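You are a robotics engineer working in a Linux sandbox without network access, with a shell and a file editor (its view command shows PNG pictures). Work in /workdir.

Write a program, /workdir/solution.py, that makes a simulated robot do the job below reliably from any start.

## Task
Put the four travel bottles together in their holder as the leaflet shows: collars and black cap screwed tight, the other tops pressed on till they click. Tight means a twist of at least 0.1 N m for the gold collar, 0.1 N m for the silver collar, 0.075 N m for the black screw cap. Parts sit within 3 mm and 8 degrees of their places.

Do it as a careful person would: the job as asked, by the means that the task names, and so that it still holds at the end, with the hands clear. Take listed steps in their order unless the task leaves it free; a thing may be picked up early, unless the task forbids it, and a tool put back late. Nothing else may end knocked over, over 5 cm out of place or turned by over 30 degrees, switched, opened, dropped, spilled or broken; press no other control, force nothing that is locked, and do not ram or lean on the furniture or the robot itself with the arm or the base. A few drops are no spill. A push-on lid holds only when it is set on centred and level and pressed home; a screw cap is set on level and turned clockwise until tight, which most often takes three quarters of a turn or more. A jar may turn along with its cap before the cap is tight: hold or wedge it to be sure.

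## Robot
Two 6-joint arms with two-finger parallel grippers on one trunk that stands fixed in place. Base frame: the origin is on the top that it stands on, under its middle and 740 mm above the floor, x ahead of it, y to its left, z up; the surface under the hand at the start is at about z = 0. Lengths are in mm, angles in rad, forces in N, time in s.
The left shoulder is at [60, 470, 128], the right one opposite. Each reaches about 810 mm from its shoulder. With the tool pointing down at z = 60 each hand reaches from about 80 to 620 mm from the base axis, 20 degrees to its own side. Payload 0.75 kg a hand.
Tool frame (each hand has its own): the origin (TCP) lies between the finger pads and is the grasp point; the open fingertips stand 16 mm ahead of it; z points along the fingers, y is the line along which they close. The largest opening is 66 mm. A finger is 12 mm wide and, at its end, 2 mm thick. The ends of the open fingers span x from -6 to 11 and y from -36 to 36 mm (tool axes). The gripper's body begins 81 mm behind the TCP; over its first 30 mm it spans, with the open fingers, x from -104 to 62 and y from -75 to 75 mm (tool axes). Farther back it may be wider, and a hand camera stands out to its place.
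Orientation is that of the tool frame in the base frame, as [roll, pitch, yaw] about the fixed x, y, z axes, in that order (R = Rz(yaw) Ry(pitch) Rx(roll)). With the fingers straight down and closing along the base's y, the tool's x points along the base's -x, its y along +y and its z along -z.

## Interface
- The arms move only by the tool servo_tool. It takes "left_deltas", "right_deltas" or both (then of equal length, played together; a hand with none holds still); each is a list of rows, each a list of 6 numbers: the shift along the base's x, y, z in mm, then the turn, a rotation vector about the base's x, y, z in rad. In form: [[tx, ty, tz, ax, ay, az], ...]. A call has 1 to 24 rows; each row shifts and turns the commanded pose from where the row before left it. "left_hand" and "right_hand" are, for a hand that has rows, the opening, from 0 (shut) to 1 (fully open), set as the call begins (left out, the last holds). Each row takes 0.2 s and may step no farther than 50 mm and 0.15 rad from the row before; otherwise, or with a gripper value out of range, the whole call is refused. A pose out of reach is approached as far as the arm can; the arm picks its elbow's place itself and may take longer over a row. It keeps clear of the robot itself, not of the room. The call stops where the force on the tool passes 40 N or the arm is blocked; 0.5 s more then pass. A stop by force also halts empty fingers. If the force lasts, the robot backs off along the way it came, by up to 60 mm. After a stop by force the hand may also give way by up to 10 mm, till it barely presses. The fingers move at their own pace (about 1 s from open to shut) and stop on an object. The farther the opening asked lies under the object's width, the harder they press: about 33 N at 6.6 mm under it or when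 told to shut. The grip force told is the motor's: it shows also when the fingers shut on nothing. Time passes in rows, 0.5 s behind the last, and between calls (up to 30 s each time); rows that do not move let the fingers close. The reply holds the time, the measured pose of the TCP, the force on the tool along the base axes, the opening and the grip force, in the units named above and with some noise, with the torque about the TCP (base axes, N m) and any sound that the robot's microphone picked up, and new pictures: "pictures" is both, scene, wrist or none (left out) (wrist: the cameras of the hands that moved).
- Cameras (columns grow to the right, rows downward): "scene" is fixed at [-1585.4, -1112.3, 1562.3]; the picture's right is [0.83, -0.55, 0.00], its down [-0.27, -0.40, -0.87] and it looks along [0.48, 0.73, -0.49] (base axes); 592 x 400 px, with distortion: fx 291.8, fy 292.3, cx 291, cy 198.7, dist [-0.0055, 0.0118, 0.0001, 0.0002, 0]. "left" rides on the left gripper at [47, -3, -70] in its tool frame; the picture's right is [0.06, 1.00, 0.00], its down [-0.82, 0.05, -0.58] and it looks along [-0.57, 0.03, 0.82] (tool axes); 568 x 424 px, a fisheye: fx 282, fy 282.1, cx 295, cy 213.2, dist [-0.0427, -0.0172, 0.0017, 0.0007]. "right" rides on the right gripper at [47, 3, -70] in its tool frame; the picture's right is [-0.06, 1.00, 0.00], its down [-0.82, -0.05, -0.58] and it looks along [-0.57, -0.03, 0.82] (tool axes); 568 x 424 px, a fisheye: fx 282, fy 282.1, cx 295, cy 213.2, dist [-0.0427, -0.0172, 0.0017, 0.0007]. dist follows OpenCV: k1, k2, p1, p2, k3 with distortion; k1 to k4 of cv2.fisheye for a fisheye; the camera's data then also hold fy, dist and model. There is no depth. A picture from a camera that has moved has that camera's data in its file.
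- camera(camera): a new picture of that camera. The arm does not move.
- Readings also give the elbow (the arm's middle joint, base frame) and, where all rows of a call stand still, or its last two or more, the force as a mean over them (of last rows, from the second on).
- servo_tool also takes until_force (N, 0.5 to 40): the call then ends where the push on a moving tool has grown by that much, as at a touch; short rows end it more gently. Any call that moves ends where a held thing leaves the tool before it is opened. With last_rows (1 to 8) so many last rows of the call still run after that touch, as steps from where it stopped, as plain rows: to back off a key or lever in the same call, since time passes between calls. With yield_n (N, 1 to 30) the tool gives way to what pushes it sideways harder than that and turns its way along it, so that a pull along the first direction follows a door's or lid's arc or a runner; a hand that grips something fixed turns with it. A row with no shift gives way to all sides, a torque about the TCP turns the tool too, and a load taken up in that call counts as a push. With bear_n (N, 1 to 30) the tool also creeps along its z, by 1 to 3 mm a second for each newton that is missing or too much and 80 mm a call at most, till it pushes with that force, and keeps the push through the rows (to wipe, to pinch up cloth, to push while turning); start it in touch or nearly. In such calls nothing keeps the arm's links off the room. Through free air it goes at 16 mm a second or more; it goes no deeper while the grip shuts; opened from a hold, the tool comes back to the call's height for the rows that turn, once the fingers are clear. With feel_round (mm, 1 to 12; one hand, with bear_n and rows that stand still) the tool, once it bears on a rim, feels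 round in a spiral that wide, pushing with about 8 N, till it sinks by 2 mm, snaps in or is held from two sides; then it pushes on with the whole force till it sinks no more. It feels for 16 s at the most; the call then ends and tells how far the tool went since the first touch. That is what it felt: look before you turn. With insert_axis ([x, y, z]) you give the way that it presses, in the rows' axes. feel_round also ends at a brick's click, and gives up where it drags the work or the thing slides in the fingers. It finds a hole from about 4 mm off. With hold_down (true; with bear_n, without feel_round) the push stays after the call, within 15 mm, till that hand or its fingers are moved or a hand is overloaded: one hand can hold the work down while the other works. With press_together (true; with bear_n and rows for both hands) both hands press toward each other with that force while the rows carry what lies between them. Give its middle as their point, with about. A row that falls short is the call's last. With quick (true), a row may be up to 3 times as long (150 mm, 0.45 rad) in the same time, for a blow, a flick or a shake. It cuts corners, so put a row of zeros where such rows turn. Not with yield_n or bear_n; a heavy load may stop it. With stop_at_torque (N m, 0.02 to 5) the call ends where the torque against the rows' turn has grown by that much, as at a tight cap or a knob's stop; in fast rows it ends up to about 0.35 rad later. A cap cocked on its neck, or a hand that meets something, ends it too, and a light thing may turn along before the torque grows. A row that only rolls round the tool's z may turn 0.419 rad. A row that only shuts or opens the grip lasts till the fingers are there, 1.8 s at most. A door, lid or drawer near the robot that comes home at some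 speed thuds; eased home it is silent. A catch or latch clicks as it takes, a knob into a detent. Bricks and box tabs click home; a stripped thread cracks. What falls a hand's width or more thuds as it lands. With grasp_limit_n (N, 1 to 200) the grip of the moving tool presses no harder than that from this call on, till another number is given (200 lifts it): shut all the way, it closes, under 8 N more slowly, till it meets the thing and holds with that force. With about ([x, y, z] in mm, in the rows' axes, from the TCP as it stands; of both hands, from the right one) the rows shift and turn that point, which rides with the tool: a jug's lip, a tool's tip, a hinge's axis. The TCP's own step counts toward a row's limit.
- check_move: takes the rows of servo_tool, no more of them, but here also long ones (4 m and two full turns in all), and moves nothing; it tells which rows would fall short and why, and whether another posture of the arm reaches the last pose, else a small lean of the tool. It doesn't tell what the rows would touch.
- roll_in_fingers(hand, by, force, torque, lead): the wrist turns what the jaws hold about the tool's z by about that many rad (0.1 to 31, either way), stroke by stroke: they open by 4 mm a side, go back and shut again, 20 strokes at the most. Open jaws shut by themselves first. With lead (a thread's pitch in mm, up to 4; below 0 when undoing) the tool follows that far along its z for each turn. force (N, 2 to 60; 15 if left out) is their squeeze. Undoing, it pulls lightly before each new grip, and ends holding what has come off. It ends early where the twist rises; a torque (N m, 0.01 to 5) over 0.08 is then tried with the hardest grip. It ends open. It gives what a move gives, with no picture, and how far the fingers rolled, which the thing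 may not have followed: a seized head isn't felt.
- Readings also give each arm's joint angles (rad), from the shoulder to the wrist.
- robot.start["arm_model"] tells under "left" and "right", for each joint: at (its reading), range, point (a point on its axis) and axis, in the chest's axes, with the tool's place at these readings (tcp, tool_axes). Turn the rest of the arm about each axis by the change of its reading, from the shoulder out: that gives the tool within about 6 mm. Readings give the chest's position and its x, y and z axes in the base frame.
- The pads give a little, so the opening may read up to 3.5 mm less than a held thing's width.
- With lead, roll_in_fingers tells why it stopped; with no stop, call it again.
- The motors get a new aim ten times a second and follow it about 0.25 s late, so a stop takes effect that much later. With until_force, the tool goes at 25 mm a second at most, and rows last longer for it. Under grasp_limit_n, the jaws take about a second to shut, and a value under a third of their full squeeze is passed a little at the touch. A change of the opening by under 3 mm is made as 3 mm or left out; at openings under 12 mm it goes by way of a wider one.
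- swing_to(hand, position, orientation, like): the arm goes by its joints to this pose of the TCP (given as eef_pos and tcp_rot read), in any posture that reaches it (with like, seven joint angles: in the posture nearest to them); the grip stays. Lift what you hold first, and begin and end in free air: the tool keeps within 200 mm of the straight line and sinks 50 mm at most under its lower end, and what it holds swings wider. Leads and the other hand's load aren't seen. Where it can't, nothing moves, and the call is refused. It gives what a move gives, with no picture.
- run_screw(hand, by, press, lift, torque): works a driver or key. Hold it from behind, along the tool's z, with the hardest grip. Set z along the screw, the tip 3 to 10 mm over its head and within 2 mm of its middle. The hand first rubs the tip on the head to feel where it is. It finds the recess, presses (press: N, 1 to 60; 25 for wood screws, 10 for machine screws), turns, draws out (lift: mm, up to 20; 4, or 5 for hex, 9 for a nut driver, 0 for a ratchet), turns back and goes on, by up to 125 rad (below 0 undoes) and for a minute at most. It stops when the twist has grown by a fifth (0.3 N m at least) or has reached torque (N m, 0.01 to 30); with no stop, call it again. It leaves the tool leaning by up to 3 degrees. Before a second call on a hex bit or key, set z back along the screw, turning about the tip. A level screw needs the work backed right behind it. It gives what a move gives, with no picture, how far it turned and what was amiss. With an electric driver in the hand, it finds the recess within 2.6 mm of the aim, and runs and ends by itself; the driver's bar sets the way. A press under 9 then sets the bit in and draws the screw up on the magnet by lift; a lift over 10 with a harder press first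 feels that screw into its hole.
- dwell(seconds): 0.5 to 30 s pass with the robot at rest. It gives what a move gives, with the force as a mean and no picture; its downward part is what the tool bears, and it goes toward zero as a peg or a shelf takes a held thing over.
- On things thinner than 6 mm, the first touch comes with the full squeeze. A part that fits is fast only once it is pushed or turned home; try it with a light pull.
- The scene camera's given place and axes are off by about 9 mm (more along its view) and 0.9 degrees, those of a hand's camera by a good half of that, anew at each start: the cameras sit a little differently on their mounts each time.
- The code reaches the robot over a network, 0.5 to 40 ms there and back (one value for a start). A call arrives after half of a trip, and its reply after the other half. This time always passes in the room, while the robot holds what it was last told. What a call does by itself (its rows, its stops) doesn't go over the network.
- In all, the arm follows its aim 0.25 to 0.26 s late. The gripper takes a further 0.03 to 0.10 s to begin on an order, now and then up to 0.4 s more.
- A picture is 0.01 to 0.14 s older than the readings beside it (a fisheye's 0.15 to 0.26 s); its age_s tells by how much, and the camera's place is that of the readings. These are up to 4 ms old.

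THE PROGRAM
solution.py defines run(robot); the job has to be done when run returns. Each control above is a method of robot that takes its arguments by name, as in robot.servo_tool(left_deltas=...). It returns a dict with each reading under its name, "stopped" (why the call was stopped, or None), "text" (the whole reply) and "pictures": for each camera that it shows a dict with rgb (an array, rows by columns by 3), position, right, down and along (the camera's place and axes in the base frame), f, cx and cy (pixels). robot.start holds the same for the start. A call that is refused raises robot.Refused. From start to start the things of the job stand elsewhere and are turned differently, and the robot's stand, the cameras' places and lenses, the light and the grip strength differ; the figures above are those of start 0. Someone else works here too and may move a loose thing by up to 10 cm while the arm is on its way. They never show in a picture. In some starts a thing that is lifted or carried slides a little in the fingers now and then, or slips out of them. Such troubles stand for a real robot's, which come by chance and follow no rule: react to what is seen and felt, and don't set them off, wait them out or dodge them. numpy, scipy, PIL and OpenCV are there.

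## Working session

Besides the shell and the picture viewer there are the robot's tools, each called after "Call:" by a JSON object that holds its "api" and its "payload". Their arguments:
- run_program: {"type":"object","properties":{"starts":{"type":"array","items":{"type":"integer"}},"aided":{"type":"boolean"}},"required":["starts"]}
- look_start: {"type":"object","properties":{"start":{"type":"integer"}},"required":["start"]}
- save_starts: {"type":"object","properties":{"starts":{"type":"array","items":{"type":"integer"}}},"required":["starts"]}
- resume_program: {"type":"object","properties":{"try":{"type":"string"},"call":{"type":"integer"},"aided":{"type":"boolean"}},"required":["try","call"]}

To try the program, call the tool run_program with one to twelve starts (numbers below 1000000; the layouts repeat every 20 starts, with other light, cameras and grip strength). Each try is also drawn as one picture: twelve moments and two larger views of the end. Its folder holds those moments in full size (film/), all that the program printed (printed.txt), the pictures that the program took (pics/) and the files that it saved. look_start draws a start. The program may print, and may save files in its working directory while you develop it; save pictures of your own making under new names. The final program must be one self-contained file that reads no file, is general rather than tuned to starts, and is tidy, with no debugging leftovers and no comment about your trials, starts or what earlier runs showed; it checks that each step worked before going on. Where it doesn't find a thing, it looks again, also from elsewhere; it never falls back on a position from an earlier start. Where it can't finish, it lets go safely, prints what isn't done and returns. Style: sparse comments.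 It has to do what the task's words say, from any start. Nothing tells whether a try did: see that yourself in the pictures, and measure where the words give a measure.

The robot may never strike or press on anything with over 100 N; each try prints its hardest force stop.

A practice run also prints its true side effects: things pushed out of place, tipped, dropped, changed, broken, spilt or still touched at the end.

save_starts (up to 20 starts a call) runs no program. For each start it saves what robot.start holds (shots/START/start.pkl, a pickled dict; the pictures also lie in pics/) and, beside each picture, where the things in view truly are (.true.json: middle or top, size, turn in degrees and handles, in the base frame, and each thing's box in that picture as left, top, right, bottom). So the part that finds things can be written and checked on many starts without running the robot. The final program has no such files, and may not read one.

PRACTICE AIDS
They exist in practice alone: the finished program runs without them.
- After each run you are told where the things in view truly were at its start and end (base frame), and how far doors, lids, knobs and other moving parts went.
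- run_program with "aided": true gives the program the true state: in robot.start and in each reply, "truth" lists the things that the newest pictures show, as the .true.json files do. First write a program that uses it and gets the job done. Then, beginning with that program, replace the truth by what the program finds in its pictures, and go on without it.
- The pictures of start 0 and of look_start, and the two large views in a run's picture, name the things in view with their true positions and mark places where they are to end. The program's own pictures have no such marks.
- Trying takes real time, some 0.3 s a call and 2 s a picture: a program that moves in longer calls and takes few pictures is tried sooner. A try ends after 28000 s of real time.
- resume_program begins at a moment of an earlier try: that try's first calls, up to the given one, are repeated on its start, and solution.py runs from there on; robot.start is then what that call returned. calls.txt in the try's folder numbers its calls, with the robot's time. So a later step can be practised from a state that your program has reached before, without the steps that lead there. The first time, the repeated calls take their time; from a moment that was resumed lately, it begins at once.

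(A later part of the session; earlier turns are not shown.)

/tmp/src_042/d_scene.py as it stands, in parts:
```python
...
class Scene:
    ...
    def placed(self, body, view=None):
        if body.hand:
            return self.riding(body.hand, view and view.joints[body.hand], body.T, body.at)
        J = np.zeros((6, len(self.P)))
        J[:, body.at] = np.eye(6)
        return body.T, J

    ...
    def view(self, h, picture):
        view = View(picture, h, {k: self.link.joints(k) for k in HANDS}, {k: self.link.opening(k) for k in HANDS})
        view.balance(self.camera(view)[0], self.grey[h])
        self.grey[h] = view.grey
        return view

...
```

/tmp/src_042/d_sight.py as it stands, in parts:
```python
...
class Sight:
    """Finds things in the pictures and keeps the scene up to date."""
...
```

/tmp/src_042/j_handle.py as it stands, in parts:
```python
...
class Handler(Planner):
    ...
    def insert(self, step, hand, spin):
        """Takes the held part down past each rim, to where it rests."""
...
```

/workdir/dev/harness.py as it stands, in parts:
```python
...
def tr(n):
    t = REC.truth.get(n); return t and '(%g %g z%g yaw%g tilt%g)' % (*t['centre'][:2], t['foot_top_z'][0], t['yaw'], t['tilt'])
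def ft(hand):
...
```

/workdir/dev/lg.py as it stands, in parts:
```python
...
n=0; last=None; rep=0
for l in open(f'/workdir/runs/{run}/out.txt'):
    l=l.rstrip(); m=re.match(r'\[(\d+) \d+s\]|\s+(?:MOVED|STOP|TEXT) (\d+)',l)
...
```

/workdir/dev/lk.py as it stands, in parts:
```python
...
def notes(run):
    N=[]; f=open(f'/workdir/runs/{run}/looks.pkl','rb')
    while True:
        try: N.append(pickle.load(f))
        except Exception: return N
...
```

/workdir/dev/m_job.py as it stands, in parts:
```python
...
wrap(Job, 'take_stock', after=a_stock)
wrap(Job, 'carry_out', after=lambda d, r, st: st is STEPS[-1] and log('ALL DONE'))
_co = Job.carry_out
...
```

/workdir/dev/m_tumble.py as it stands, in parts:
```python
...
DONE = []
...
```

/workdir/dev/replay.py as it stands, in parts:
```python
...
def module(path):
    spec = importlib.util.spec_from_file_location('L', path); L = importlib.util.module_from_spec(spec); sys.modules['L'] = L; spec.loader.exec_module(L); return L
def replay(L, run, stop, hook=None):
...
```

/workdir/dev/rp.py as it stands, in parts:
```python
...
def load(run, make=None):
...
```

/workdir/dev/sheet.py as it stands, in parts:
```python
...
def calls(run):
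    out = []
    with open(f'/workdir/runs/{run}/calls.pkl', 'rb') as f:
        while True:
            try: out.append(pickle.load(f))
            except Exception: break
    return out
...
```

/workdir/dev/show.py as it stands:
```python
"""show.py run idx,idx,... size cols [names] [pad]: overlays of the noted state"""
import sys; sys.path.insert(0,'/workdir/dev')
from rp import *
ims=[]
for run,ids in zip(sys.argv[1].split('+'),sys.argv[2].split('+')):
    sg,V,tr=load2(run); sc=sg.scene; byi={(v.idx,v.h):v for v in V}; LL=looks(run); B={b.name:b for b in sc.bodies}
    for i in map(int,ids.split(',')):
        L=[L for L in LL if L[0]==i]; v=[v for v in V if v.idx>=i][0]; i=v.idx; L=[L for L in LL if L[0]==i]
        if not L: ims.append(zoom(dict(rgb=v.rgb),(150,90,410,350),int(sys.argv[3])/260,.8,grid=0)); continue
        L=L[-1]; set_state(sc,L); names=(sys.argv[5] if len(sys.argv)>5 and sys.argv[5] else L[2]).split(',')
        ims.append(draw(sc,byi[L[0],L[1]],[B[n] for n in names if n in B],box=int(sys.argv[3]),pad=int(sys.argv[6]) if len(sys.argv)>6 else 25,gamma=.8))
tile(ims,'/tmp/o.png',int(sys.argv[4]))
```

Call:
{"api": "run_program", "payload": {"starts": [457,463,557,488,461,554,474,425,481,483,487,432], "aided": true}}

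```text
start 457: the program ran to its end; ended at 964 s after 537 calls; force stops 0; side effects: none; picture: runs/052_start457/film.png
truly, at the start (base frame, mm): spray bottle middle [379.0, 246.0, 37.0], turned -92.0 degrees; dropper bottle middle [195.0, 217.0, 34.0], turned 75.0 degrees; roller bottle middle [326.0, 194.0, 37.0], turned -64.0 degrees; dabber bottle middle [218.0, 301.0, 27.0], turned -123.0 degrees; spray pump middle [300.0, -152.0, 51.0], turned -90.0 degrees; pipette middle [300.0, -197.0, 49.0], turned -90.0 degrees; gold collar middle [332.0, -67.0, 7.0], turned 40.0 degrees; spray head middle [425.0, -97.0, 7.0], turned 172.0 degrees; blue cap middle [83.0, -66.0, 17.0], turned -142.0 degrees; silver collar middle [157.0, 347.0, 7.0], turned -176.0 degrees; red bulb middle [352.0, 13.0, 9.0], turned -141.0 degrees; roller ball middle [205.0, -81.0, 7.0], turned -2.0 degrees; black screw cap middle [192.0, 18.0, 11.0], turned 92.0 degrees; glass stopper middle [300.0, -287.0, 64.0], turned -90.0 degrees; perfume box middle [620.0, -418.0, 63.0], turned -92.0 degrees; perfume box middle [620.0, -496.0, 55.0], turned -88.0 degrees
truly, at the end (base frame, mm): spray bottle middle [240.0, 160.0, 45.0], turned -90.0 degrees; dropper bottle middle [240.0, 95.0, 42.0], turned 90.0 degrees; roller bottle middle [240.0, 37.0, 45.0], turned -91.0 degrees; dabber bottle middle [240.0, -20.0, 35.0], turned -179.0 degrees; blue cap middle [240.0, 160.0, 98.0], turned 1.0 degrees; silver collar middle [240.0, 95.0, 74.0], turned 41.0 degrees; black screw cap middle [240.0, 37.0, 87.0], turned -150.0 degrees; glass stopper middle [240.0, -20.0, 56.0], turned -90.0 degrees; perfume box middle [620.0, -496.0, 55.0], turned -88.0 degrees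; perfume box middle [620.0, -418.0, 63.0], turned -92.0 degrees; perfume box middle [620.0, -340.0, 63.0], turned -89.0 degrees

start 463: the program ran to its end; ended at 952 s after 553 calls; force stops 0; side effects: none; picture: runs/052_start463/film.png
truly, at the start (base frame, mm): spray bottle middle [343.0, 204.0, 37.0], turned 26.0 degrees; dropper bottle middle [235.0, -44.0, 34.0], turned -22.0 degrees; roller bottle middle [508.0, 406.0, 37.0], turned 130.0 degrees; spray pump middle [350.0, -153.0, 51.0], turned -90.0 degrees; pipette middle [350.0, -198.0, 49.0], turned -90.0 degrees; gold collar middle [448.0, -223.0, 7.0], turned 179.0 degrees; spray head middle [439.0, -22.0, 7.0], turned 18.0 degrees; blue cap middle [240.0, -188.0, 17.0], turned 11.0 degrees; silver collar middle [378.0, 37.0, 7.0], turned 57.0 degrees; red bulb middle [442.0, 397.0, 9.0], turned -149.0 degrees; roller ball middle [414.0, -235.0, 7.0], turned 40.0 degrees; black screw cap middle [382.0, 104.0, 11.0], turned 154.0 degrees; glass stopper middle [350.0, -288.0, 64.0], turned -90.0 degrees; bottle leaflet middle [587.0, 50.0, 133.0], turned -95.0 degrees
truly, at the end (base frame, mm): spray bottle middle [290.0, 160.0, 45.0], turned 0.0 degrees; dropper bottle middle [289.0, 95.0, 42.0], turned 0.0 degrees; roller bottle middle [290.0, 36.0, 45.0], turned 89.0 degrees; dabber bottle middle [289.0, -20.0, 35.0], turned 90.0 degrees; blue cap middle [290.0, 160.0, 98.0], turned -146.0 degrees; silver collar middle [289.0, 95.0, 74.0], turned -142.0 degrees; red bulb middle [289.0, 95.0, 98.0], turned 15.0 degrees; black screw cap middle [290.0, 36.0, 87.0], turned 139.0 degrees; glass stopper middle [289.0, -20.0, 56.0], turned -61.0 degrees

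start 557: the program ran to its end; ended at 919 s after 530 calls; force stops 0; side effects: none; picture: runs/052_start557/film.png
truly, at the start (base frame, mm): spray bottle middle [379.0, 246.0, 37.0], turned -92.0 degrees; dropper bottle middle [195.0, 217.0, 34.0], turned 75.0 degrees; roller bottle middle [326.0, 194.0, 37.0], turned -64.0 degrees; dabber bottle middle [218.0, 301.0, 27.0], turned -123.0 degrees; spray pump middle [300.0, -152.0, 51.0], turned -90.0 degrees; pipette middle [300.0, -197.0, 49.0], turned -90.0 degrees; gold collar middle [332.0, -67.0, 7.0], turned 40.0 degrees; spray head middle [425.0, -97.0, 7.0], turned 172.0 degrees; blue cap middle [83.0, -66.0, 17.0], turned -142.0 degrees; silver collar middle [157.0, 347.0, 7.0], turned -176.0 degrees; red bulb middle [352.0, 13.0, 9.0], turned -141.0 degrees; roller ball middle [205.0, -81.0, 7.0], turned -2.0 degrees; black screw cap middle [192.0, 18.0, 11.0], turned 92.0 degrees; glass stopper middle [300.0, -287.0, 64.0], turned -90.0 degrees; perfume box middle [620.0, -418.0, 63.0], turned -92.0 degrees; perfume box middle [620.0, -496.0, 55.0], turned -88.0 degrees
truly, at the end (base frame, mm): spray bottle middle [240.0, 160.0, 45.0], turned -90.0 degrees; dropper bottle middle [240.0, 95.0, 42.0], turned 90.0 degrees; roller bottle middle [240.0, 37.0, 45.0], turned -92.0 degrees; dabber bottle middle [240.0, -20.0, 35.0], turned -180.0 degrees; blue cap middle [240.0, 160.0, 98.0], turned 0.0 degrees; silver collar middle [240.0, 95.0, 74.0], turned 40.0 degrees; red bulb middle [239.0, 95.0, 98.0], turned 14.0 degrees; black screw cap middle [240.0, 37.0, 87.0], turned -151.0 degrees; glass stopper middle [240.0, -20.0, 56.0], turned -61.0 degrees; perfume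 box middle [620.0, -496.0, 55.0], turned -88.0 degrees; perfume box middle [620.0, -418.0, 63.0], turned -92.0 degrees; perfume box middle [620.0, -340.0, 63.0], turned -89.0 degrees

start 488: the program ran to its end; ended at 876 s after 498 calls; force stops 0; side effects: none; picture: runs/052_start488/film.png
truly, at the start (base frame, mm): spray bottle middle [199.0, 188.0, 37.0], turned -68.0 degrees; dropper bottle middle [181.0, 358.0, 34.0], turned -105.0 degrees; roller bottle middle [237.0, 64.0, 37.0], turned -87.0 degrees; dabber bottle middle [376.0, 214.0, 27.0], turned 151.0 degrees; spray pump middle [350.0, -253.0, 51.0], turned -90.0 degrees; pipette middle [350.0, -298.0, 49.0], turned -90.0 degrees; gold collar middle [355.0, 44.0, 7.0], turned 55.0 degrees; spray head middle [220.0, -126.0, 7.0], turned -124.0 degrees; blue cap middle [259.0, -253.0, 17.0], turned 12.0 degrees; silver collar middle [421.0, 311.0, 7.0], turned 65.0 degrees; red bulb middle [317.0, 166.0, 9.0], turned 34.0 degrees; roller ball middle [222.0, -102.0, 7.0], turned 180.0 degrees; black screw cap middle [183.0, -405.0, 11.0], turned 60.0 degrees; glass stopper middle [350.0, -388.0, 64.0], turned -90.0 degrees; bottle leaflet middle [523.0, -36.0, 133.0], turned -91.0 degrees
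truly, at the end (base frame, mm): spray bottle middle [290.0, 60.0, 45.0], turned -90.0 degrees; dropper bottle middle [290.0, -5.0, 42.0], turned -90.0 degrees; roller bottle middle [290.0, -63.0, 45.0], turned -93.0 degrees; dabber bottle middle [290.0, -120.0, 35.0], turned 179.0 degrees; gold collar middle [290.0, 60.0, 80.0], turned 172.0 degrees; blue cap middle [290.0, 60.0, 98.0], turned 179.0 degrees; silver collar middle [290.0, -5.0, 74.0], turned -151.0 degrees; red bulb middle [289.0, -5.0, 98.0], turned 18.0 degrees; black screw cap middle [290.0, -63.0, 87.0], turned 161.0 degrees; glass stopper middle [290.0, -120.0, 56.0], turned -46.0 degrees

start 461: the program ran to its end; ended at 1146 s after 604 calls; force stops 0; side effects: none; picture: runs/052_start461/film.png
truly, at the start (base frame, mm): spray bottle middle [237.0, 236.0, 37.0], turned 9.0 degrees; dropper bottle middle [324.0, 422.0, 34.0], turned 172.0 degrees; roller bottle middle [450.0, 288.0, 37.0], turned -4.0 degrees; dabber bottle middle [144.0, -2.0, 27.0], turned 150.0 degrees; spray pump middle [350.0, -153.0, 51.0], turned -90.0 degrees; pipette middle [350.0, -198.0, 49.0], turned -90.0 degrees; gold collar middle [129.0, 94.0, 7.0], turned -98.0 degrees; blue cap middle [359.0, 56.0, 17.0], turned -77.0 degrees; silver collar middle [436.0, -53.0, 7.0], turned -11.0 degrees; red bulb middle [295.0, 356.0, 9.0], turned 115.0 degrees; roller ball middle [259.0, -166.0, 7.0], turned 84.0 degrees; black screw cap middle [125.0, -336.0, 11.0], turned -167.0 degrees; glass stopper middle [350.0, -288.0, 64.0], turned -90.0 degrees; bottle leaflet middle [603.0, -15.0, 133.0], turned -89.0 degrees; perfume box middle [670.0, -340.0, 63.0], turned -89.0 degrees
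truly, at the end (base frame, mm): spray bottle middle [290.0, 160.0, 45.0], turned 0.0 degrees; dropper bottle middle [290.0, 95.0, 42.0], turned 90.0 degrees; roller bottle middle [290.0, 37.0, 45.0], turned -90.0 degrees; dabber bottle middle [290.0, -20.0, 35.0], turned 180.0 degrees; blue cap middle [290.0, 160.0, 98.0], turned -170.0 degrees; silver collar middle [290.0, 95.0, 74.0], turned 138.0 degrees; red bulb middle [290.0, 95.0, 98.0], turned -147.0 degrees; glass stopper middle [290.0, -20.0, 56.0], turned -45.0 degrees

start 554: the program ran to its end; ended at 937 s after 538 calls; force stops 0; side effects: none; picture: runs/052_start554/film.png
truly, at the start (base frame, mm): spray bottle middle [267.0, 322.0, 37.0], turned -32.0 degrees; dropper bottle middle [208.0, 148.0, 34.0], turned 59.0 degrees; roller bottle middle [396.0, -71.0, 37.0], turned 175.0 degrees; dabber bottle middle [352.0, 63.0, 27.0], turned -130.0 degrees; spray pump middle [350.0, -253.0, 51.0], turned -90.0 degrees; pipette middle [350.0, -298.0, 49.0], turned -90.0 degrees; gold collar middle [255.0, -439.0, 7.0], turned 122.0 degrees; spray head middle [354.0, -69.0, 7.0], turned 146.0 degrees; blue cap middle [297.0, -291.0, 17.0], turned -118.0 degrees; silver collar middle [312.0, 201.0, 7.0], turned -179.0 degrees; red bulb middle [358.0, 305.0, 9.0], turned -157.0 degrees; roller ball middle [163.0, -169.0, 7.0], turned -148.0 degrees; black screw cap middle [201.0, -94.0, 11.0], turned 76.0 degrees; glass stopper middle [350.0, -388.0, 64.0], turned -90.0 degrees; bottle leaflet middle [599.0, -30.0, 133.0], turned -90.0 degrees
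truly, at the end (base frame, mm): spray bottle middle [290.0, 60.0, 45.0], turned -90.0 degrees; dropper bottle middle [290.0, -5.0, 42.0], turned 90.0 degrees; roller bottle middle [290.0, -63.0, 45.0], turned 178.0 degrees; dabber bottle middle [290.0, -120.0, 35.0], turned -90.0 degrees; blue cap middle [290.0, 60.0, 98.0], turned -81.0 degrees; black screw cap middle [290.0, -63.0, 87.0], turned -14.0 degrees; glass stopper middle [290.0, -120.0, 56.0], turned -29.0 degrees

start 474: the program ran to its end; ended at 919 s after 524 calls; force stops 0; side effects: none; picture: runs/052_start474/film.png
truly, at the start (base frame, mm): spray bottle middle [267.0, 322.0, 37.0], turned -32.0 degrees; dropper bottle middle [208.0, 148.0, 34.0], turned 59.0 degrees; roller bottle middle [396.0, -71.0, 37.0], turned 175.0 degrees; dabber bottle middle [352.0, 63.0, 27.0], turned -130.0 degrees; spray pump middle [350.0, -253.0, 51.0], turned -90.0 degrees; pipette middle [350.0, -298.0, 49.0], turned -90.0 degrees; gold collar middle [255.0, -439.0, 7.0], turned 122.0 degrees; spray head middle [354.0, -69.0, 7.0], turned 146.0 degrees; blue cap middle [297.0, -291.0, 17.0], turned -118.0 degrees; silver collar middle [312.0, 201.0, 7.0], turned -179.0 degrees; red bulb middle [358.0, 305.0, 9.0], turned -157.0 degrees; roller ball middle [163.0, -169.0, 7.0], turned -148.0 degrees; black screw cap middle [201.0, -94.0, 11.0], turned 76.0 degrees; glass stopper middle [350.0, -388.0, 64.0], turned -90.0 degrees; bottle leaflet middle [599.0, -30.0, 133.0], turned -90.0 degrees
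truly, at the end (base frame, mm): spray bottle middle [291.0, 59.0, 45.0], turned -90.0 degrees; dropper bottle middle [290.0, -5.0, 42.0], turned 90.0 degrees; roller bottle middle [290.0, -63.0, 45.0], turned 179.0 degrees; dabber bottle middle [290.0, -120.0, 35.0], turned -90.0 degrees; blue cap middle [291.0, 59.0, 98.0], turned -90.0 degrees; silver collar middle [290.0, -5.0, 74.0], turned -18.0 degrees; red bulb middle [290.0, -5.0, 98.0], turned -145.0 degrees; black screw cap middle [290.0, -63.0, 87.0], turned -13.0 degrees; glass stopper middle [290.0, -120.0, 56.0], turned -43.0 degrees

start 425: the program ran to its end; ended at 955 s after 561 calls; force stops 0; side effects: none; picture: runs/052_start425/film.png
truly, at the start (base frame, mm): spray bottle middle [395.0, 60.0, 37.0], turned -126.0 degrees; dropper bottle middle [187.0, 201.0, 34.0], turned 22.0 degrees; roller bottle middle [149.0, 330.0, 37.0], turned 144.0 degrees; dabber bottle middle [193.0, 26.0, 27.0], turned -110.0 degrees; spray pump middle [350.0, -253.0, 51.0], turned -90.0 degrees; pipette middle [350.0, -298.0, 49.0], turned -90.0 degrees; gold collar middle [170.0, -27.0, 7.0], turned 89.0 degrees; spray head middle [177.0, -143.0, 7.0], turned -149.0 degrees; blue cap middle [369.0, -156.0, 17.0], turned 167.0 degrees; silver collar middle [306.0, 243.0, 7.0], turned -10.0 degrees; red bulb middle [247.0, 181.0, 9.0], turned -49.0 degrees; roller ball middle [247.0, -352.0, 7.0], turned -45.0 degrees; black screw cap middle [496.0, -345.0, 11.0], turned -32.0 degrees; glass stopper middle [350.0, -388.0, 64.0], turned -90.0 degrees; bottle leaflet middle [573.0, -69.0, 133.0], turned -87.0 degrees
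truly, at the end (base frame, mm): spray bottle middle [289.0, 60.0, 45.0], turned -180.0 degrees; dropper bottle middle [290.0, -5.0, 42.0], turned 0.0 degrees; roller bottle middle [290.0, -63.0, 45.0], turned -1.0 degrees; dabber bottle middle [290.0, -121.0, 35.0], turned -90.0 degrees; blue cap middle [289.0, 60.0, 98.0], turned 178.0 degrees; silver collar middle [290.0, -5.0, 74.0], turned 157.0 degrees; red bulb middle [290.0, -5.0, 98.0], turned 47.0 degrees; black screw cap middle [290.0, -63.0, 87.0], turned 122.0 degrees; glass stopper middle [290.0, -121.0, 56.0], turned -44.0 degrees

start 481: the program ran to its end; ended at 1028 s after 564 calls; force stops 0; side effects: none; picture: runs/052_start481/film.png
truly, at the start (base frame, mm): spray bottle middle [237.0, 236.0, 37.0], turned 9.0 degrees; dropper bottle middle [324.0, 422.0, 34.0], turned 172.0 degrees; roller bottle middle [450.0, 288.0, 37.0], turned -4.0 degrees; dabber bottle middle [144.0, -2.0, 27.0], turned 150.0 degrees; spray pump middle [350.0, -153.0, 51.0], turned -90.0 degrees; pipette middle [350.0, -198.0, 49.0], turned -90.0 degrees; gold collar middle [129.0, 94.0, 7.0], turned -98.0 degrees; blue cap middle [359.0, 56.0, 17.0], turned -77.0 degrees; silver collar middle [436.0, -53.0, 7.0], turned -11.0 degrees; red bulb middle [295.0, 356.0, 9.0], turned 115.0 degrees; roller ball middle [259.0, -166.0, 7.0], turned 84.0 degrees; black screw cap middle [125.0, -336.0, 11.0], turned -167.0 degrees; glass stopper middle [350.0, -288.0, 64.0], turned -90.0 degrees; bottle leaflet middle [603.0, -15.0, 133.0], turned -89.0 degrees; perfume box middle [670.0, -340.0, 63.0], turned -89.0 degrees
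truly, at the end (base frame, mm): spray bottle middle [290.0, 160.0, 45.0], turned 0.0 degrees; dropper bottle middle [290.0, 95.0, 42.0], turned 90.0 degrees; roller bottle middle [290.0, 37.0, 45.0], turned -1.0 degrees; dabber bottle middle [290.0, -20.0, 35.0], turned 180.0 degrees; blue cap middle [290.0, 160.0, 98.0], turned 43.0 degrees; silver collar middle [290.0, 95.0, 74.0], turned 132.0 degrees; red bulb middle [290.0, 95.0, 98.0], turned -161.0 degrees; black screw cap middle [290.0, 37.0, 87.0], turned -5.0 degrees; glass stopper middle [290.0, -20.0, 56.0], turned -80.0 degrees

start 483: the program ran to its end; ended at 963 s after 551 calls; force stops 0; side effects: none; picture: runs/052_start483/film.png
truly, at the start (base frame, mm): spray bottle middle [343.0, 204.0, 37.0], turned 26.0 degrees; dropper bottle middle [235.0, -44.0, 34.0], turned -22.0 degrees; roller bottle middle [508.0, 406.0, 37.0], turned 130.0 degrees; dabber bottle middle [97.0, 148.0, 27.0], turned 44.0 degrees; spray pump middle [350.0, -153.0, 51.0], turned -90.0 degrees; gold collar middle [448.0, -223.0, 7.0], turned 179.0 degrees; spray head middle [439.0, -22.0, 7.0], turned 18.0 degrees; blue cap middle [240.0, -188.0, 17.0], turned 11.0 degrees; silver collar middle [378.0, 37.0, 7.0], turned 57.0 degrees; red bulb middle [442.0, 397.0, 9.0], turned -149.0 degrees; roller ball middle [414.0, -235.0, 7.0], turned 40.0 degrees; black screw cap middle [382.0, 104.0, 11.0], turned 154.0 degrees; glass stopper middle [350.0, -288.0, 64.0], turned -90.0 degrees; bottle leaflet middle [587.0, 50.0, 133.0], turned -95.0 degrees
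truly, at the end (base frame, mm): spray bottle middle [290.0, 159.0, 45.0], turned 0.0 degrees; dropper bottle middle [290.0, 95.0, 42.0], turned 0.0 degrees; roller bottle middle [290.0, 37.0, 45.0], turned 89.0 degrees; dabber bottle middle [290.0, -20.0, 35.0], turned 90.0 degrees; blue cap middle [290.0, 159.0, 98.0], turned 59.0 degrees; silver collar middle [290.0, 95.0, 74.0], turned -141.0 degrees; black screw cap middle [290.0, 37.0, 87.0], turned -163.0 degrees; glass stopper middle [290.0, -20.0, 56.0], turned -76.0 degrees

start 487: the program ran to its end; ended at 1020 s after 582 calls; force stops 0; side effects: none; picture: runs/052_start487/film.png
truly, at the start (base frame, mm): spray bottle middle [295.0, 356.0, 37.0], turned 131.0 degrees; dropper bottle middle [353.0, 4.0, 34.0], turned -24.0 degrees; roller bottle middle [179.0, 307.0, 37.0], turned -55.0 degrees; dabber bottle middle [239.0, -101.0, 27.0], turned 12.0 degrees; spray pump middle [350.0, -253.0, 51.0], turned -90.0 degrees; pipette middle [350.0, -298.0, 49.0], turned -90.0 degrees; gold collar middle [225.0, -354.0, 7.0], turned 102.0 degrees; spray head middle [392.0, -303.0, 7.0], turned -63.0 degrees; blue cap middle [387.0, -195.0, 17.0], turned 100.0 degrees; silver collar middle [178.0, -95.0, 7.0], turned 170.0 degrees; red bulb middle [239.0, 102.0, 9.0], turned 158.0 degrees; roller ball middle [406.0, -94.0, 7.0], turned -123.0 degrees; black screw cap middle [239.0, -43.0, 11.0], turned 84.0 degrees; glass stopper middle [350.0, -388.0, 64.0], turned -90.0 degrees; bottle leaflet middle [575.0, 5.0, 133.0], turned -83.0 degrees
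truly, at the end (base frame, mm): spray bottle middle [290.0, 59.0, 45.0], turned 90.0 degrees; dropper bottle middle [290.0, -5.0, 42.0], turned -1.0 degrees; roller bottle middle [290.0, -63.0, 45.0], turned -91.0 degrees; dabber bottle middle [290.0, -120.0, 35.0], turned 0.0 degrees; gold collar middle [290.0, 59.0, 80.0], turned 157.0 degrees; blue cap middle [290.0, 59.0, 98.0], turned -135.0 degrees; silver collar middle [290.0, -5.0, 74.0], turned -4.0 degrees; red bulb middle [290.0, -5.0, 98.0], turned -20.0 degrees; black screw cap middle [290.0, -63.0, 87.0], turned -17.0 degrees; glass stopper middle [290.0, -120.0, 56.0], turned -61.0 degrees

start 432: the program ran to its end; ended at 902 s after 532 calls; force stops 0; side effects: none; picture: runs/052_start432/film.png
truly, at the start (base frame, mm): spray bottle middle [211.0, 337.0, 37.0], turned 132.0 degrees; dropper bottle middle [372.0, 242.0, 34.0], turned 95.0 degrees; roller bottle middle [324.0, 101.0, 37.0], turned -160.0 degrees; dabber bottle middle [342.0, -55.0, 27.0], turned 150.0 degrees; spray pump middle [300.0, -303.0, 51.0], turned -90.0 degrees; pipette middle [300.0, -348.0, 49.0], turned -90.0 degrees; gold collar middle [374.0, -253.0, 7.0], turned 103.0 degrees; spray head middle [389.0, -4.0, 7.0], turned 115.0 degrees; blue cap middle [226.0, -489.0, 17.0], turned -172.0 degrees; silver collar middle [337.0, 36.0, 7.0], turned 142.0 degrees; red bulb middle [156.0, -59.0, 9.0], turned 63.0 degrees; roller ball middle [287.0, -112.0, 7.0], turned 44.0 degrees; black screw cap middle [248.0, -270.0, 11.0], turned -142.0 degrees; glass stopper middle [300.0, -438.0, 64.0], turned -90.0 degrees; bottle leaflet middle [549.0, -80.0, 133.0], turned -90.0 degrees;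 perfume box middle [620.0, -490.0, 63.0], turned -89.0 degrees
truly, at the end (base frame, mm): spray bottle middle [240.0, 10.0, 45.0], turned 90.0 degrees; dropper bottle middle [240.0, -55.0, 42.0], turned 90.0 degrees; roller bottle middle [240.0, -113.0, 45.0], turned 179.0 degrees; dabber bottle middle [239.0, -171.0, 35.0], turned 180.0 degrees; pipette middle [240.0, -55.0, 55.0], turned -46.0 degrees; gold collar middle [240.0, 10.0, 80.0], turned -51.0 degrees; spray head middle [240.0, 10.0, 106.0], turned 130.0 degrees; blue cap middle [240.0, 10.0, 98.0], turned -17.0 degrees; silver collar middle [240.0, -55.0, 74.0], turned -8.0 degrees; red bulb middle [240.0, -55.0, 98.0], turned -2.0 degrees; roller ball middle [240.0, -113.0, 86.0], turned 45.0 degrees; black screw cap middle [240.0, -113.0, 87.0], turned 148.0 degrees; glass stopper middle [239.0, -171.0, 56.0], turned -17.0 degrees; perfume box middle [620.0, -490.0, 63.0], turned -89.0 degrees; perfume box middle [620.0, -568.0, 63.0], turned -92.0 degrees
```

```bash
cd /workdir; cat > dev/verdict.py <<'E'
"""verdict.py PATTERN: last true pose of each part against its place"""
import sys, glob, os, pickle, re, numpy as np
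Z={'spray bottle':8,'dropper bottle':8,'roller bottle':8,'dabber bottle':8,'spray pump':20.5,'pipette':18.5,'roller ball':74,'glass stopper':20,'gold collar':73,'silver collar':67,'black screw cap':72,'spray head':99,'red bulb':81,'blue cap':75}
B={'spray pump':0,'pipette':1,'roller ball':2,'glass stopper':3,'gold collar':0,'silver collar':1,'black screw cap':2,'spray head':0,'red bulb':1,'blue cap':0}; N=list(Z)
for d in sorted(glob.glob('/workdir/runs/'+sys.argv[1]+'*')):
    f=open(d+'/calls.pkl','rb'); T={}; E={}; snaps=0; other=[]
    while True:
        try: r=pickle.load(f)[2]
        except EOFError: break
        now={t['name']:t for t in r.get('truth') or []}; T.update(now)
        for l in r.get('text','').splitlines():
            if l.startswith('heard'):
                snaps+='snap' in l
                if 'snap' not in l: other.append(l[7:30])
        for n,t in now.items():
            if n in Z: E[n]=(round(float(np.hypot(*np.subtract(t['centre'],T[N[B[n]]]['centre'])[:2])),1) if n in B and N[B[n]] in T else 0, t['foot_top_z'][0]-Z[n], t['tilt'])
    out=open(d+'/out.txt').read()
    print(os.path.basename(d),'DONE' if 'ALL DONE' in out else 'FAIL','snaps',snaps,'worst',np.abs(list(E.values())).max(0),{n:e for n,e in E.items() if e[0]>2 or abs(e[1])>1.6 or e[2]>3},re.findall(r'stroke True \d+ ([\d.]+)rad',out),other,re.findall(r'TROUBLE (\w+\([^)]*\))',out))
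E
python dev/verdict.py 052; python dev/verdict.py 041 | cut -c1-200; grep -h "found\|stock\|along\|peck" runs/052*/out.txt | cut -c1-130
```

```text
052_start425 DONE snaps 5 worst [1.  0.5 0. ] {} ['10.1', '10.5', '10.0'] [] []
052_start432 DONE snaps 5 worst [0.  0.5 3. ] {} ['9.9', '9.9', '10.3'] [] []
052_start457 DONE snaps 5 worst [1.  0.5 1. ] {} ['10.6', '10.3', '10.2'] [] []
052_start461 DONE snaps 5 worst [1.  0.5 0. ] {} ['10.1', '10.6', '10.0'] [] ["Trouble('not in the fingers')"]
052_start463 DONE snaps 5 worst [0.  0.5 0. ] {} ['10.3', '10.4', '10.4'] [] []
052_start474 DONE snaps 5 worst [1.  0.5 4. ] {'spray head': (1.0, 0.0, 4)} ['9.7', '10.1', '10.3'] [] []
052_start481 DONE snaps 5 worst [0.  0.5 1. ] {} ['10.5', '10.3', '9.9'] [] ["Lost('not where it was')"]
052_start483 DONE snaps 5 worst [0.  0.5 3. ] {} ['10.3', '10.4', '10.4'] [] ["Lost('not where it was')"]
052_start487 DONE snaps 5 worst [0.  0.5 1. ] {} ['10.4', '10.1', '10.3'] [] ["Lost('not where it was')"]
052_start488 DONE snaps 5 worst [1.  0.5 0. ] {} ['10.5', '10.3', '9.3'] [] []
052_start554 DONE snaps 5 worst [1.  0.5 3. ] {} ['10.1', '9.9', '10.2'] [] []
052_start557 DONE snaps 5 worst [1.  0.5 0. ] {} ['10.1', '10.4', '10.3'] [] []
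041_start285 DONE snaps 5 worst [0.  0.5 1. ] {} ['10.5', '10.3', '10.2'] [] []
041_start290 DONE snaps 5 worst [1.  0.5 0. ] {} ['10.2', '10.6', '10.0'] [] []
041_start291 DONE snaps 5 worst [1.4 0.5 0. ] {} ['10.3', '10.1', '10.0'] [] []
041_start292 FAIL snaps 0 worst [594.4  99.   90. ] {'dropper bottle': (0, -8.0, 0), 'roller bottle': (0, -8.0, 0), 'dabber bottle': (0, -8.0, 0), 'spray pump': (318.9, -12.5, 0), 'pipette': (594.4, -
041_start293 DONE snaps 5 worst [0.  0.5 1. ] {} ['9.9', '10.0', '10.2'] [] ["Lost('not where it was')"]
041_start294 DONE snaps 5 worst [1.  0.5 3. ] {} ['9.9', '10.0', '10.3'] [] ["Lost('not where it was')"]
041_start295 DONE snaps 5 worst [1.  0.5 1. ] {} ['9.9', '10.2', '10.2'] [] []
041_start296 FAIL snaps 1 worst [463.1  99.   90. ] {'gold collar': (156.3, -73.0, 0), 'spray head': (463.1, -99.0, 0), 'blue cap': (247.9, -75.0, 90), 'silver collar': (267.2, -67.0, 0), 'red bulb': 
041_start297 DONE snaps 5 worst [1.  0.5 1. ] {} ['10.4', '10.4', '10.2'] [] []
041_start298 DONE snaps 4 worst [ 4.5  0.5 36. ] {'spray head': (4.5, 0.0, 36)} ['9.9', '10.0', '10.0'] [] []
041_start299 DONE snaps 5 worst [0.  0.5 1. ] {} ['10.6', '10.1', '10.0'] [] ["Lost('not where it was')", "Trouble('no clear way')", "Trouble('no clear way')", "Trouble('no clear way')"]
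041_start300 DONE snaps 5 worst [3.2 0.5 5. ] {'roller ball': (3.2, 0.0, 5)} ['10.1', '15.4', '10.6'] [] ["Lost('not where it was')", "Trouble('not as it was')", "Trouble('not as it was')", "Trouble('
[26 79s] stock [296. -27.] True 95 93 94 95 92 93 95 94 93 72 87 83 88 89
[279 521s]    peck 12 (0, 0) z 11.5 F[ 4 -5 10] M[-0.1   0.06 -0.03] op 22.8 23N (290 -5 z78 yaw-22 tilt6) (290 -5 z8 yaw0 tilt0)
[283 526s]    peck 12 (0, 0) z 11.6 F[-2  3  8] M[-0.01 -0.05 -0.02] op 22.8 23N (290 -5 z77 yaw-21 tilt7) (290 -5 z8 yaw0 tilt0)
[287 531s]    peck 12 (1, 0) z 11.7 F[-5 12  6] M[-0.08 -0.09  0.06] op 22.5 23N (291 -7 z78 yaw-18 tilt9) (290 -5 z8 yaw-1 tilt0)
[535 912s]    peck 12 (0, 0) z 9.7 F[ 0  8 12] M[-0.2  -0.23 -0.15] op 32.9 23N (283 61 z86 yaw178 tilt3) (290 60 z8 yaw180 tilt0)
[539 917s]    peck 12 (0, 0) z 10.0 F[ 2  1 10] M[ 0.09 -0.13 -0.1 ] op 32.9 23N (293 59 z82 yaw178 tilt8) (289 60 z8 yaw180 tilt2
[26 80s] stock [236. -80.] True 93 94 88 95 87 91 89 95 90 95 81 88 90 87
[38 119s] stock [235.  66.] True 95 94 92 95 92 91 88 87 88 94 86 90 91 89
[279 546s]    peck 12 (0, 0) z 8.4 F[ 1 -2  6] M[-0.02  0.2  -0.05] op 22.4 33N (243 97 z76 yaw-132 tilt1) (241 94 z8 yaw90 tilt0)
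[26 79s] stock [291.  68.] True 94 96 94 95 92 92 94 93 88 89 87 89 89 93
[84 226s] restock [] [459 330 z12 tilt90] 0.84 (455 333 z0 yaw-7 tilt90)
[303 626s]    peck 12 (0, 0) z 13.5 F[1 4 9] M[-0.19 -0.09 -0.03] op 22.3 33N (289 96 z80 yaw-35 tilt2) (290 95 z8 yaw90 tilt1)
[26 79s] stock [284.  75.] True 92 89 91 89 93 93 88 95 89 94 81 84 90 89
[280 523s]    peck 12 (0, 0) z 8.1 F[ 1 -2  4] M[-0.07 -0.14  0.03] op 22.7 33N (288 95 z75 yaw42 tilt2) (290 95 z8 yaw-1 tilt0)
[283 527s]    peck 12 (0, 0) z 12.4 F[ 1 -2 11] M[0.06 0.01 0.  ] op 22.6 33N (291 93 z80 yaw43 tilt4) (290 95 z8 yaw0 tilt0)
[287 532s]    peck 12 (1, 0) z 13.3 F[ 3 -3 11] M[-0.05  0.   -0.02] op 22.6 33N (290 92 z80 yaw44 tilt2) (290 94 z8 yaw0 tilt2)
[26 79s] stock [287. -27.] True 95 92 88 93 93 91 88 94 93 95 86 92 92 91
[29 105s]   found spray head 0.86 [63 -129 z0 tilt0] (65 -132 z0 yaw-83 tilt0)
[29 105s] stock [289.  71.] True 93 94 88 93 92 90 91 95 86 86 84 84 88 92
[518 931s]   found blue cap 0.83 [375 -29 z17 tilt90] (376 -29 z0 yaw13 tilt90)
[26 78s] stock [284.  74.] True 93 85 94 84 94 91 88 95 88 94 80 87 89 88
[520 899s]   found blue cap 0.85 [279 -138 z17 tilt90] (282 -142 z-7 yaw-51 tilt90)
[26 80s] stock [293. -30.] True 95 94 94 89 92 91 88 85 90 71 86 84 88 89
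[550 957s]   found blue cap 0.78 [440 -102 z17 tilt90] (437 -101 z-7 yaw161 tilt90)
[26 78s] stock [289. -26.] True 95 84 86 94 93 93 94 95 91 94 87 85 90 89
[246 477s]    peck 12 (0, 0) z 12.0 F[  5 -10  11] M[0.14 0.15 0.11] op 23.0 33N (290 -5 z79 yaw36 tilt0) (290 -5 z8 yaw-90 tilt0)
[26 78s] stock [286. -28.] True 93 94 91 90 94 91 86 94 89 95 89 86 91 91
[26 79s] stock [233.  66.] True 95 92 90 94 86 91 91 88 88 95 85 83 86 91
[184 392s]    peck 11 (0, 0) z 11.6 F[-1  0  7] M[-0.22 -0.14  0.04] op 25.5 33N (241 160 z81 yaw44 tilt13) (240 160 z8 yaw-90 til
```

```bash
cd /workdir; grep -B4 -A3 "TROUBLE" runs/041_start299/out.txt | cut -c1-170; echo; grep -B3 -A3 "TROUBLE\|straighten" runs/041_start300/out.txt | cut -c1-170; grep "roller ball\|black screw" -A1 runs/041_start300/out.txt | cut -c1-170 | tail -12; grep "stroke True" runs/052_start488/out.txt | cut -c1-170;  grep -B4 -A2 "TROUBLE" runs/052_start48[137]/out.txt | cut -c23-170
```

```text
[63 160s]   left  [-0.2 -0.5 -0. ] (240 -13 z8 yaw-90 tilt0) None
[63 160s] dabber bottle take left -15 [57 94 z-0 tilt0] (60 95 z0 yaw-126 tilt0)
   MOVED 65 dabber bottle [60.0, 95.0, 27.0] [6.0, 105.0, 27.0] -126.0 -126.0 0
[65 168s]     unseen dabber bottle (6 105 z0 yaw-126 tilt0)
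[65 168s] TROUBLE Lost('not where it was') F[0 0 3] M[ 0.12 -0.05  0.05] op 34.1 0N
[67 175s]   found dabber bottle 0.81 [5 106 z-0 tilt0] (6 105 z0 yaw-126 tilt0)
[67 175s] dabber bottle take left 30 [5 106 z-0 tilt0] (6 105 z0 yaw-126 tilt0)
[67 175s] TROUBLE Trouble('no clear way') F[ 2 -2  3] M[0.11 0.08 0.04] op 66.0 0N
[68 182s] dabber bottle take left -30 [5 106 z-0 tilt0] (6 105 z0 yaw-126 tilt0)
[74 197s] TROUBLE Trouble('no clear way') F[ 0  0 -7] M[-0.13  0.01  0.  ] op 14.5 33N
[74 197s] TROUBLE Trouble('no clear way') F[ 0  0 -7] M[-0.13  0.01  0.  ] op 14.5 33N
[83 224s]   set down [121 64 z-0 tilt0] (123 64 z0 yaw-180 tilt0)
[83 224s] dabber bottle take left 0 [121 64 z-0 tilt0] (123 64 z0 yaw-180 tilt0)
[99 258s]   left  [ 0.3 -0.7 -0. ] (240 -71 z8 yaw180 tilt0) None

   MOVED 258 silver collar [383.0, 147.0, 7.0] [437.0, 180.0, 7.0] -143.0 -141.0 0
[258 478s]     unseen silver collar (437 180 z0 yaw-141 tilt0)
[259 479s]     unseen silver collar (437 180 z0 yaw-141 tilt0)
[259 479s] TROUBLE Lost('not where it was') F[ 1 -2  4] M[ 0.05  0.12 -0.04] op 42.0 0N
[263 491s]   found silver collar 0.79 [437 185 z-0 tilt0] (437 180 z0 yaw-141 tilt0)
[263 491s]   end? [ 0. -0.  1.]
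[264 497s]   end: [ 0. -0.  1.]
[264 497s] silver collar take left 15 [437 186 z-0 tilt0] (437 180 z0 yaw-141 tilt0)
[281 525s]   left  [-0.   0.   4.1] (289 -56 z71 yaw-143 tilt0) (289 -56 z8 yaw90 tilt0)
[281 525s] silver collar take left 0 [289 -51 z71 tilt0] (289 -56 z71 yaw-143 tilt0)
[283 532s] TROUBLE Trouble('not as it was') F[-7 16 -3] M[-0.03  0.03 -0.13] op 42.0 0N
[284 533s] silver collar take right 0 [280 -59 z71 tilt1] (289 -56 z71 yaw-143 tilt0)
[287 546s]     unseen silver collar (289 -56 z71 yaw-143 tilt0)
[288 548s]     unseen silver collar (289 -56 z71 yaw-143 tilt0)
--
[343 626s]     unseen silver collar (295 -62 z71 yaw178 tilt7)
[343 626s]   left  [-0.  -0.   2.6] (295 -62 z71 yaw178 tilt7) (292 -58 z8 yaw90 tilt7)
[343 626s] silver collar take right 0 [280 -58 z69 tilt1] (295 -62 z71 yaw178 tilt7)
[344 629s] TROUBLE Trouble('not as it was') F[ 6 12  0] M[-0.15 -0.04 -0.11] op 41.5 0N
[345 631s] silver collar take right 0 [294 -57 z72 tilt8] (295 -62 z71 yaw178 tilt7)
[379 667s]   stroke False 55 10.3rad med 0.15 max 0.25 [0.07 0.12 0.05 0.19 0.1 ] F[ 0 -1  6] M[ 0.3  -0.12  0.1 ] op 22.8 25N
[382 672s]     unseen silver collar (289 -55 z69 yaw-140 tilt0)
[382 672s]   left  [0. 0. 0.] (289 -55 z69 yaw-140 tilt0) (289 -55 z8 yaw90 tilt0)
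[382 672s] silver collar take right 0 [294 -56 z68 tilt7] (289 -55 z69 yaw-140 tilt0)
[384 683s] TROUBLE Trouble('not as it was') F[1 1 3] M[-0.12 -0.01 -0.11] op 42.0 0N
[385 684s] silver collar take right 0 [290 -50 z70 tilt3] (289 -55 z69 yaw-140 tilt0)
[419 721s]   stroke True 84 15.4rad med 0.15 max 0.29 [0.24 0.23 0.14 0.41 0.43] F[4 6 3] M[-0.13  0.17 -0.12] op 22.5 26N
[422 726s]   left FAST [-0.3 -0.3 -0.7] (290 -55 z67 yaw-25 tilt0) (290 -55 z8 yaw88 tilt0)
   TEXT 148 heard: snap
--
[423 731s] black screw cap take right -110 [347 -185 z11 tilt90] (347 -191 z0 yaw-135 tilt90)
[429 750s]     in hand off [-1.1 -0.1  2.9] 2deg [164 36 z33 tilt92] (165 32 z18 yaw-180 tilt90)
--
[435 759s] black screw cap take left 60 [164 37 z11 tilt90] (165 33 z-3 yaw179 tilt90)
[456 800s]   left  [ 0.  -0.1  4.1] (291 -114 z76 yaw-158 tilt0) (291 -114 z8 yaw-90 tilt0)
[456 800s] black screw cap take right 0 [291 -109 z76 tilt0] (291 -114 z76 yaw-158 tilt0)
[492 847s]   stroke False 30 6.0rad med 0.14 max 0.20 [0.13 0.11 0.14 0.14 0.12] F[-1 -3  7] M[ 0.03 -0.19  0.12] op 20.8 26N
--
[495 852s] black screw cap take right 0 [290 -109 z73 tilt0] (290 -113 z73 yaw-119 tilt0)
[528 894s]   stroke True 57 10.6rad med 0.15 max 0.29 [0.23 0.23 0.15 0.47 0.44] F[3 4 0] M[-0.13  0.13 -0.12] op 20.5 26N
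[231 448s]   stroke True 56 10.5rad med 0.13 max 0.28 [0.28 0.26 0.1  0.35 0.45] F[-1  2 -1] M[-0.26 -0.03 -0.15] op 25.5 33N
[322 569s]   stroke True 53 10.3rad med 0.13 max 0.32 [0.11 0.16 0.32 0.29 0.29] F[ 4 -7  1] M[ 0.1   0.05 -0.07] op 23.0 34N
[409 697s]   stroke True 50 9.3rad med 0.15 max 0.26 [0.24 0.24 0.26 0.32 0.32] F[-2 -3  0] M[ 0.27 -0.14 -0.09] op 20.7 33N
txt-[511 912s]   press True F[-2  0 24] M[ 0.01  0.13 -0.04] op 5.4 0N
txt-[513 914s]   left FAST [ 0.2  0.2 -0. ] (290 95 z81 yaw-161 tilt0) (290 95 z8 yaw90 tilt0)
txt-[513 914s]   end? [ 0.22 -0.98  0.  ]
txt-[514 918s]     unseen blue cap (376 -29 z0 yaw13 tilt90)
txt:[514 918s] TROUBLE Lost('not where it was') F[ 0 -2  3] M[0.11 0.11 0.02] op 65.8 0N
txt-[518 931s]   found blue cap 0.83 [375 -29 z17 tilt90] (376 -29 z0 yaw13 tilt90)
txt-[518 931s]   end? [ 0.21 -0.98  0.01]

txt-[516 888s]   left FAST [-0.1  0.1  0.2] (290 95 z81 yaw37 tilt0) (290 95 z8 yaw0 tilt0)
txt-[516 888s]   end? [-0.98 -0.2  -0.  ]
txt-   MOVED 518 blue cap [240.0, -188.0, 17.0] [282.0, -142.0, 17.0] 11.0 -51.0 90
txt-[518 895s]     unseen blue cap (282 -142 z-7 yaw-51 tilt90)
txt:[518 895s] TROUBLE Lost('not where it was') F[1 1 4] M[-0.15  0.04  0.01] op 66.0 0N
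txt-[520 899s]   found blue cap 0.85 [279 -138 z17 tilt90] (282 -142 z-7 yaw-51 tilt90)
txt-[520 899s]   end? [-0.77 -0.64 -0.  ]

txt-[545 942s]   end: [-0.98 -0.18 -0.  ]
txt-[545 942s] blue cap take right 110 [391 -195 z17 tilt90] (387 -195 z-1 yaw100 tilt90)
txt-   MOVED 547 blue cap [387.0, -195.0, 17.0] [437.0, -101.0, 17.0] 100.0 161.0 90
txt-[547 948s]     unseen blue cap (437 -101 z-7 yaw161 tilt90)
txt:[547 948s] TROUBLE Lost('not where it was') F[2 1 4] M[-0.18  0.04 -0.07] op 51.8 0N
txt-[550 957s]   found blue cap 0.78 [440 -102 z17 tilt90] (437 -101 z-7 yaw161 tilt90)
txt-[550 957s]   end? [-0.31 -0.95 -0.  ]
```

```bash
cd /workdir; cat > /tmp/k1.py <<'E'
import sys; sys.path.insert(0,'/workdir/dev')
from at import *
import glob
src='\n\n'.join(open(f).read() for f in sorted(glob.glob('/tmp/src_%s/*.py'%sys.argv[4]))); open('/tmp/libx.py','w').write(src)
L=module('/tmp/libx.py'); run,lo,hi=sys.argv[1],int(sys.argv[2]),int(sys.argv[3]); tp=[]
f0=L.Sight.track
def track(s,view,body,image=None,leeway=None,least=.55):
    a=s.scene.placed(body)[0][:3,3].copy(); r=f0(s,view,body,image,leeway,least)
    if tp[0].n>=lo: T=s.scene.placed(body)[0]; print(tp[0].n,view.h[0],body.name,r.taken,'%.2f'%r.quality,r.count,'%.0f'%r.surprise,a.round(1),T[:3,3].round(1),'%.1f'%np.degrees(np.arccos(T[2,2])),s.holder.T[:2,3].round(1))
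    return r
L.Sight.track=track
replay(L,run,hi,tp.append)
E
python /tmp/k1.py 041_start300 281 289 041; python dev/show.py 041_start300 281,282,283,287 330 4 "silver collar,dropper bottle,pipette" 50
```

```text
281 l jaws True 0.93 186 0 [286.6 -48.9 122.5] [286.6 -48.9 122.5] 164.8 [289.8 -75.2]
281 l holder True 0.95 125 2 [289.8 -75.2   0. ] [289.8 -75.2   0. ] 0.0 [289.8 -75.2]
281 l dropper bottle True 0.96 53 0 [289.2 -50.7   8. ] [289.2 -50.8   7.9] 0.1 [289.8 -75.2]
281 l pipette True 0.98 21 1 [289.3 -50.8  18.6] [289.3 -50.9  18.8] 0.3 [289.8 -75.2]
281 l silver collar True 0.69 76 0 [289.2 -50.9  71.4] [289.1 -50.9  71. ] 0.2 [289.8 -75.2]
282 l holder False 0.74 159 51 [289.8 -75.2   0. ] [289.8 -75.2   0. ] 0.0 [289.8 -75.2]
282 l rack False 0.00 0 0 [ 351.5 -364.5    0. ] [ 351.5 -364.5    0. ] 0.0 [289.8 -75.2]
282 l dropper bottle True 0.64 47 25 [289.2 -50.9   7.9] [287.3 -51.9   7.9] 2.2 [289.8 -75.2]
282 l pipette True 0.98 14 0 [287.2 -52.2  18.8] [287.2 -52.2  18.7] 2.1 [289.8 -75.2]
282 l silver collar True 0.52 70 1 [286.8 -54.2  71. ] [286.8 -54.2  71.2] 2.3 [289.8 -75.2]
283 l holder False 0.00 127 0 [289.8 -75.2   0. ] [289.8 -75.2   0. ] 0.0 [289.8 -75.2]
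283 l rack False 0.00 0 0 [ 351.5 -364.5    0. ] [ 351.5 -364.5    0. ] 0.0 [289.8 -75.2]
283 l dropper bottle False 0.00 49 0 [287.2 -51.8   7.9] [287.2 -51.8   7.9] 2.2 [289.8 -75.2]
283 l dropper bottle True 0.69 53 16 [287.2 -51.8   7.9] [280.8 -56.8   7.4] 1.5 [289.8 -75.2]
283 l pipette True 0.76 16 0 [280.8 -57.1  18.2] [280.8 -57.1  18.2] 1.5 [289.8 -75.2]
283 l silver collar True 0.60 76 1 [280.2 -58.3  70.6] [280.3 -58.3  70.8] 1.4 [289.8 -75.2]
287 r holder True 0.90 121 3 [289.8 -75.2   0. ] [289.8 -75.2   0. ] 0.0 [289.8 -75.2]
287 r dropper bottle False 0.22 38 13 [280.8 -56.9   7.5] [280.8 -56.9   7.5] 1.5 [289.8 -75.2]
287 r dropper bottle False 0.21 36 4 [280.8 -56.9   7.5] [280.8 -56.9   7.5] 1.5 [289.8 -75.2]
287 r pipette False 0.26 14 2 [280.8 -57.1  18.3] [280.8 -57.1  18.3] 1.4 [289.8 -75.2]
287 r silver collar False 0.33 73 3 [280.3 -58.3  70.8] [280.3 -58.3  70.8] 1.4 [289.8 -75.2]
288 r holder True 0.91 118 1 [289.8 -75.2   0. ] [289.8 -75.2   0. ] 0.0 [289.8 -75.2]
288 r dropper bottle False 0.27 41 14 [280.8 -56.9   7.5] [280.8 -56.9   7.5] 1.5 [289.8 -75.2]
288 r dropper bottle False 0.26 42 4 [280.8 -56.9   7.5] [280.8 -56.9   7.5] 1.5 [289.8 -75.2]
288 r pipette False 0.15 16 2 [280.8 -57.1  18.3] [280.8 -57.1  18.3] 1.4 [289.8 -75.2]
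288 r silver collar False 0.27 75 2 [280.3 -58.3  70.8] [280.3 -58.3  70.8] 1.4 [289.8 -75.2]
```

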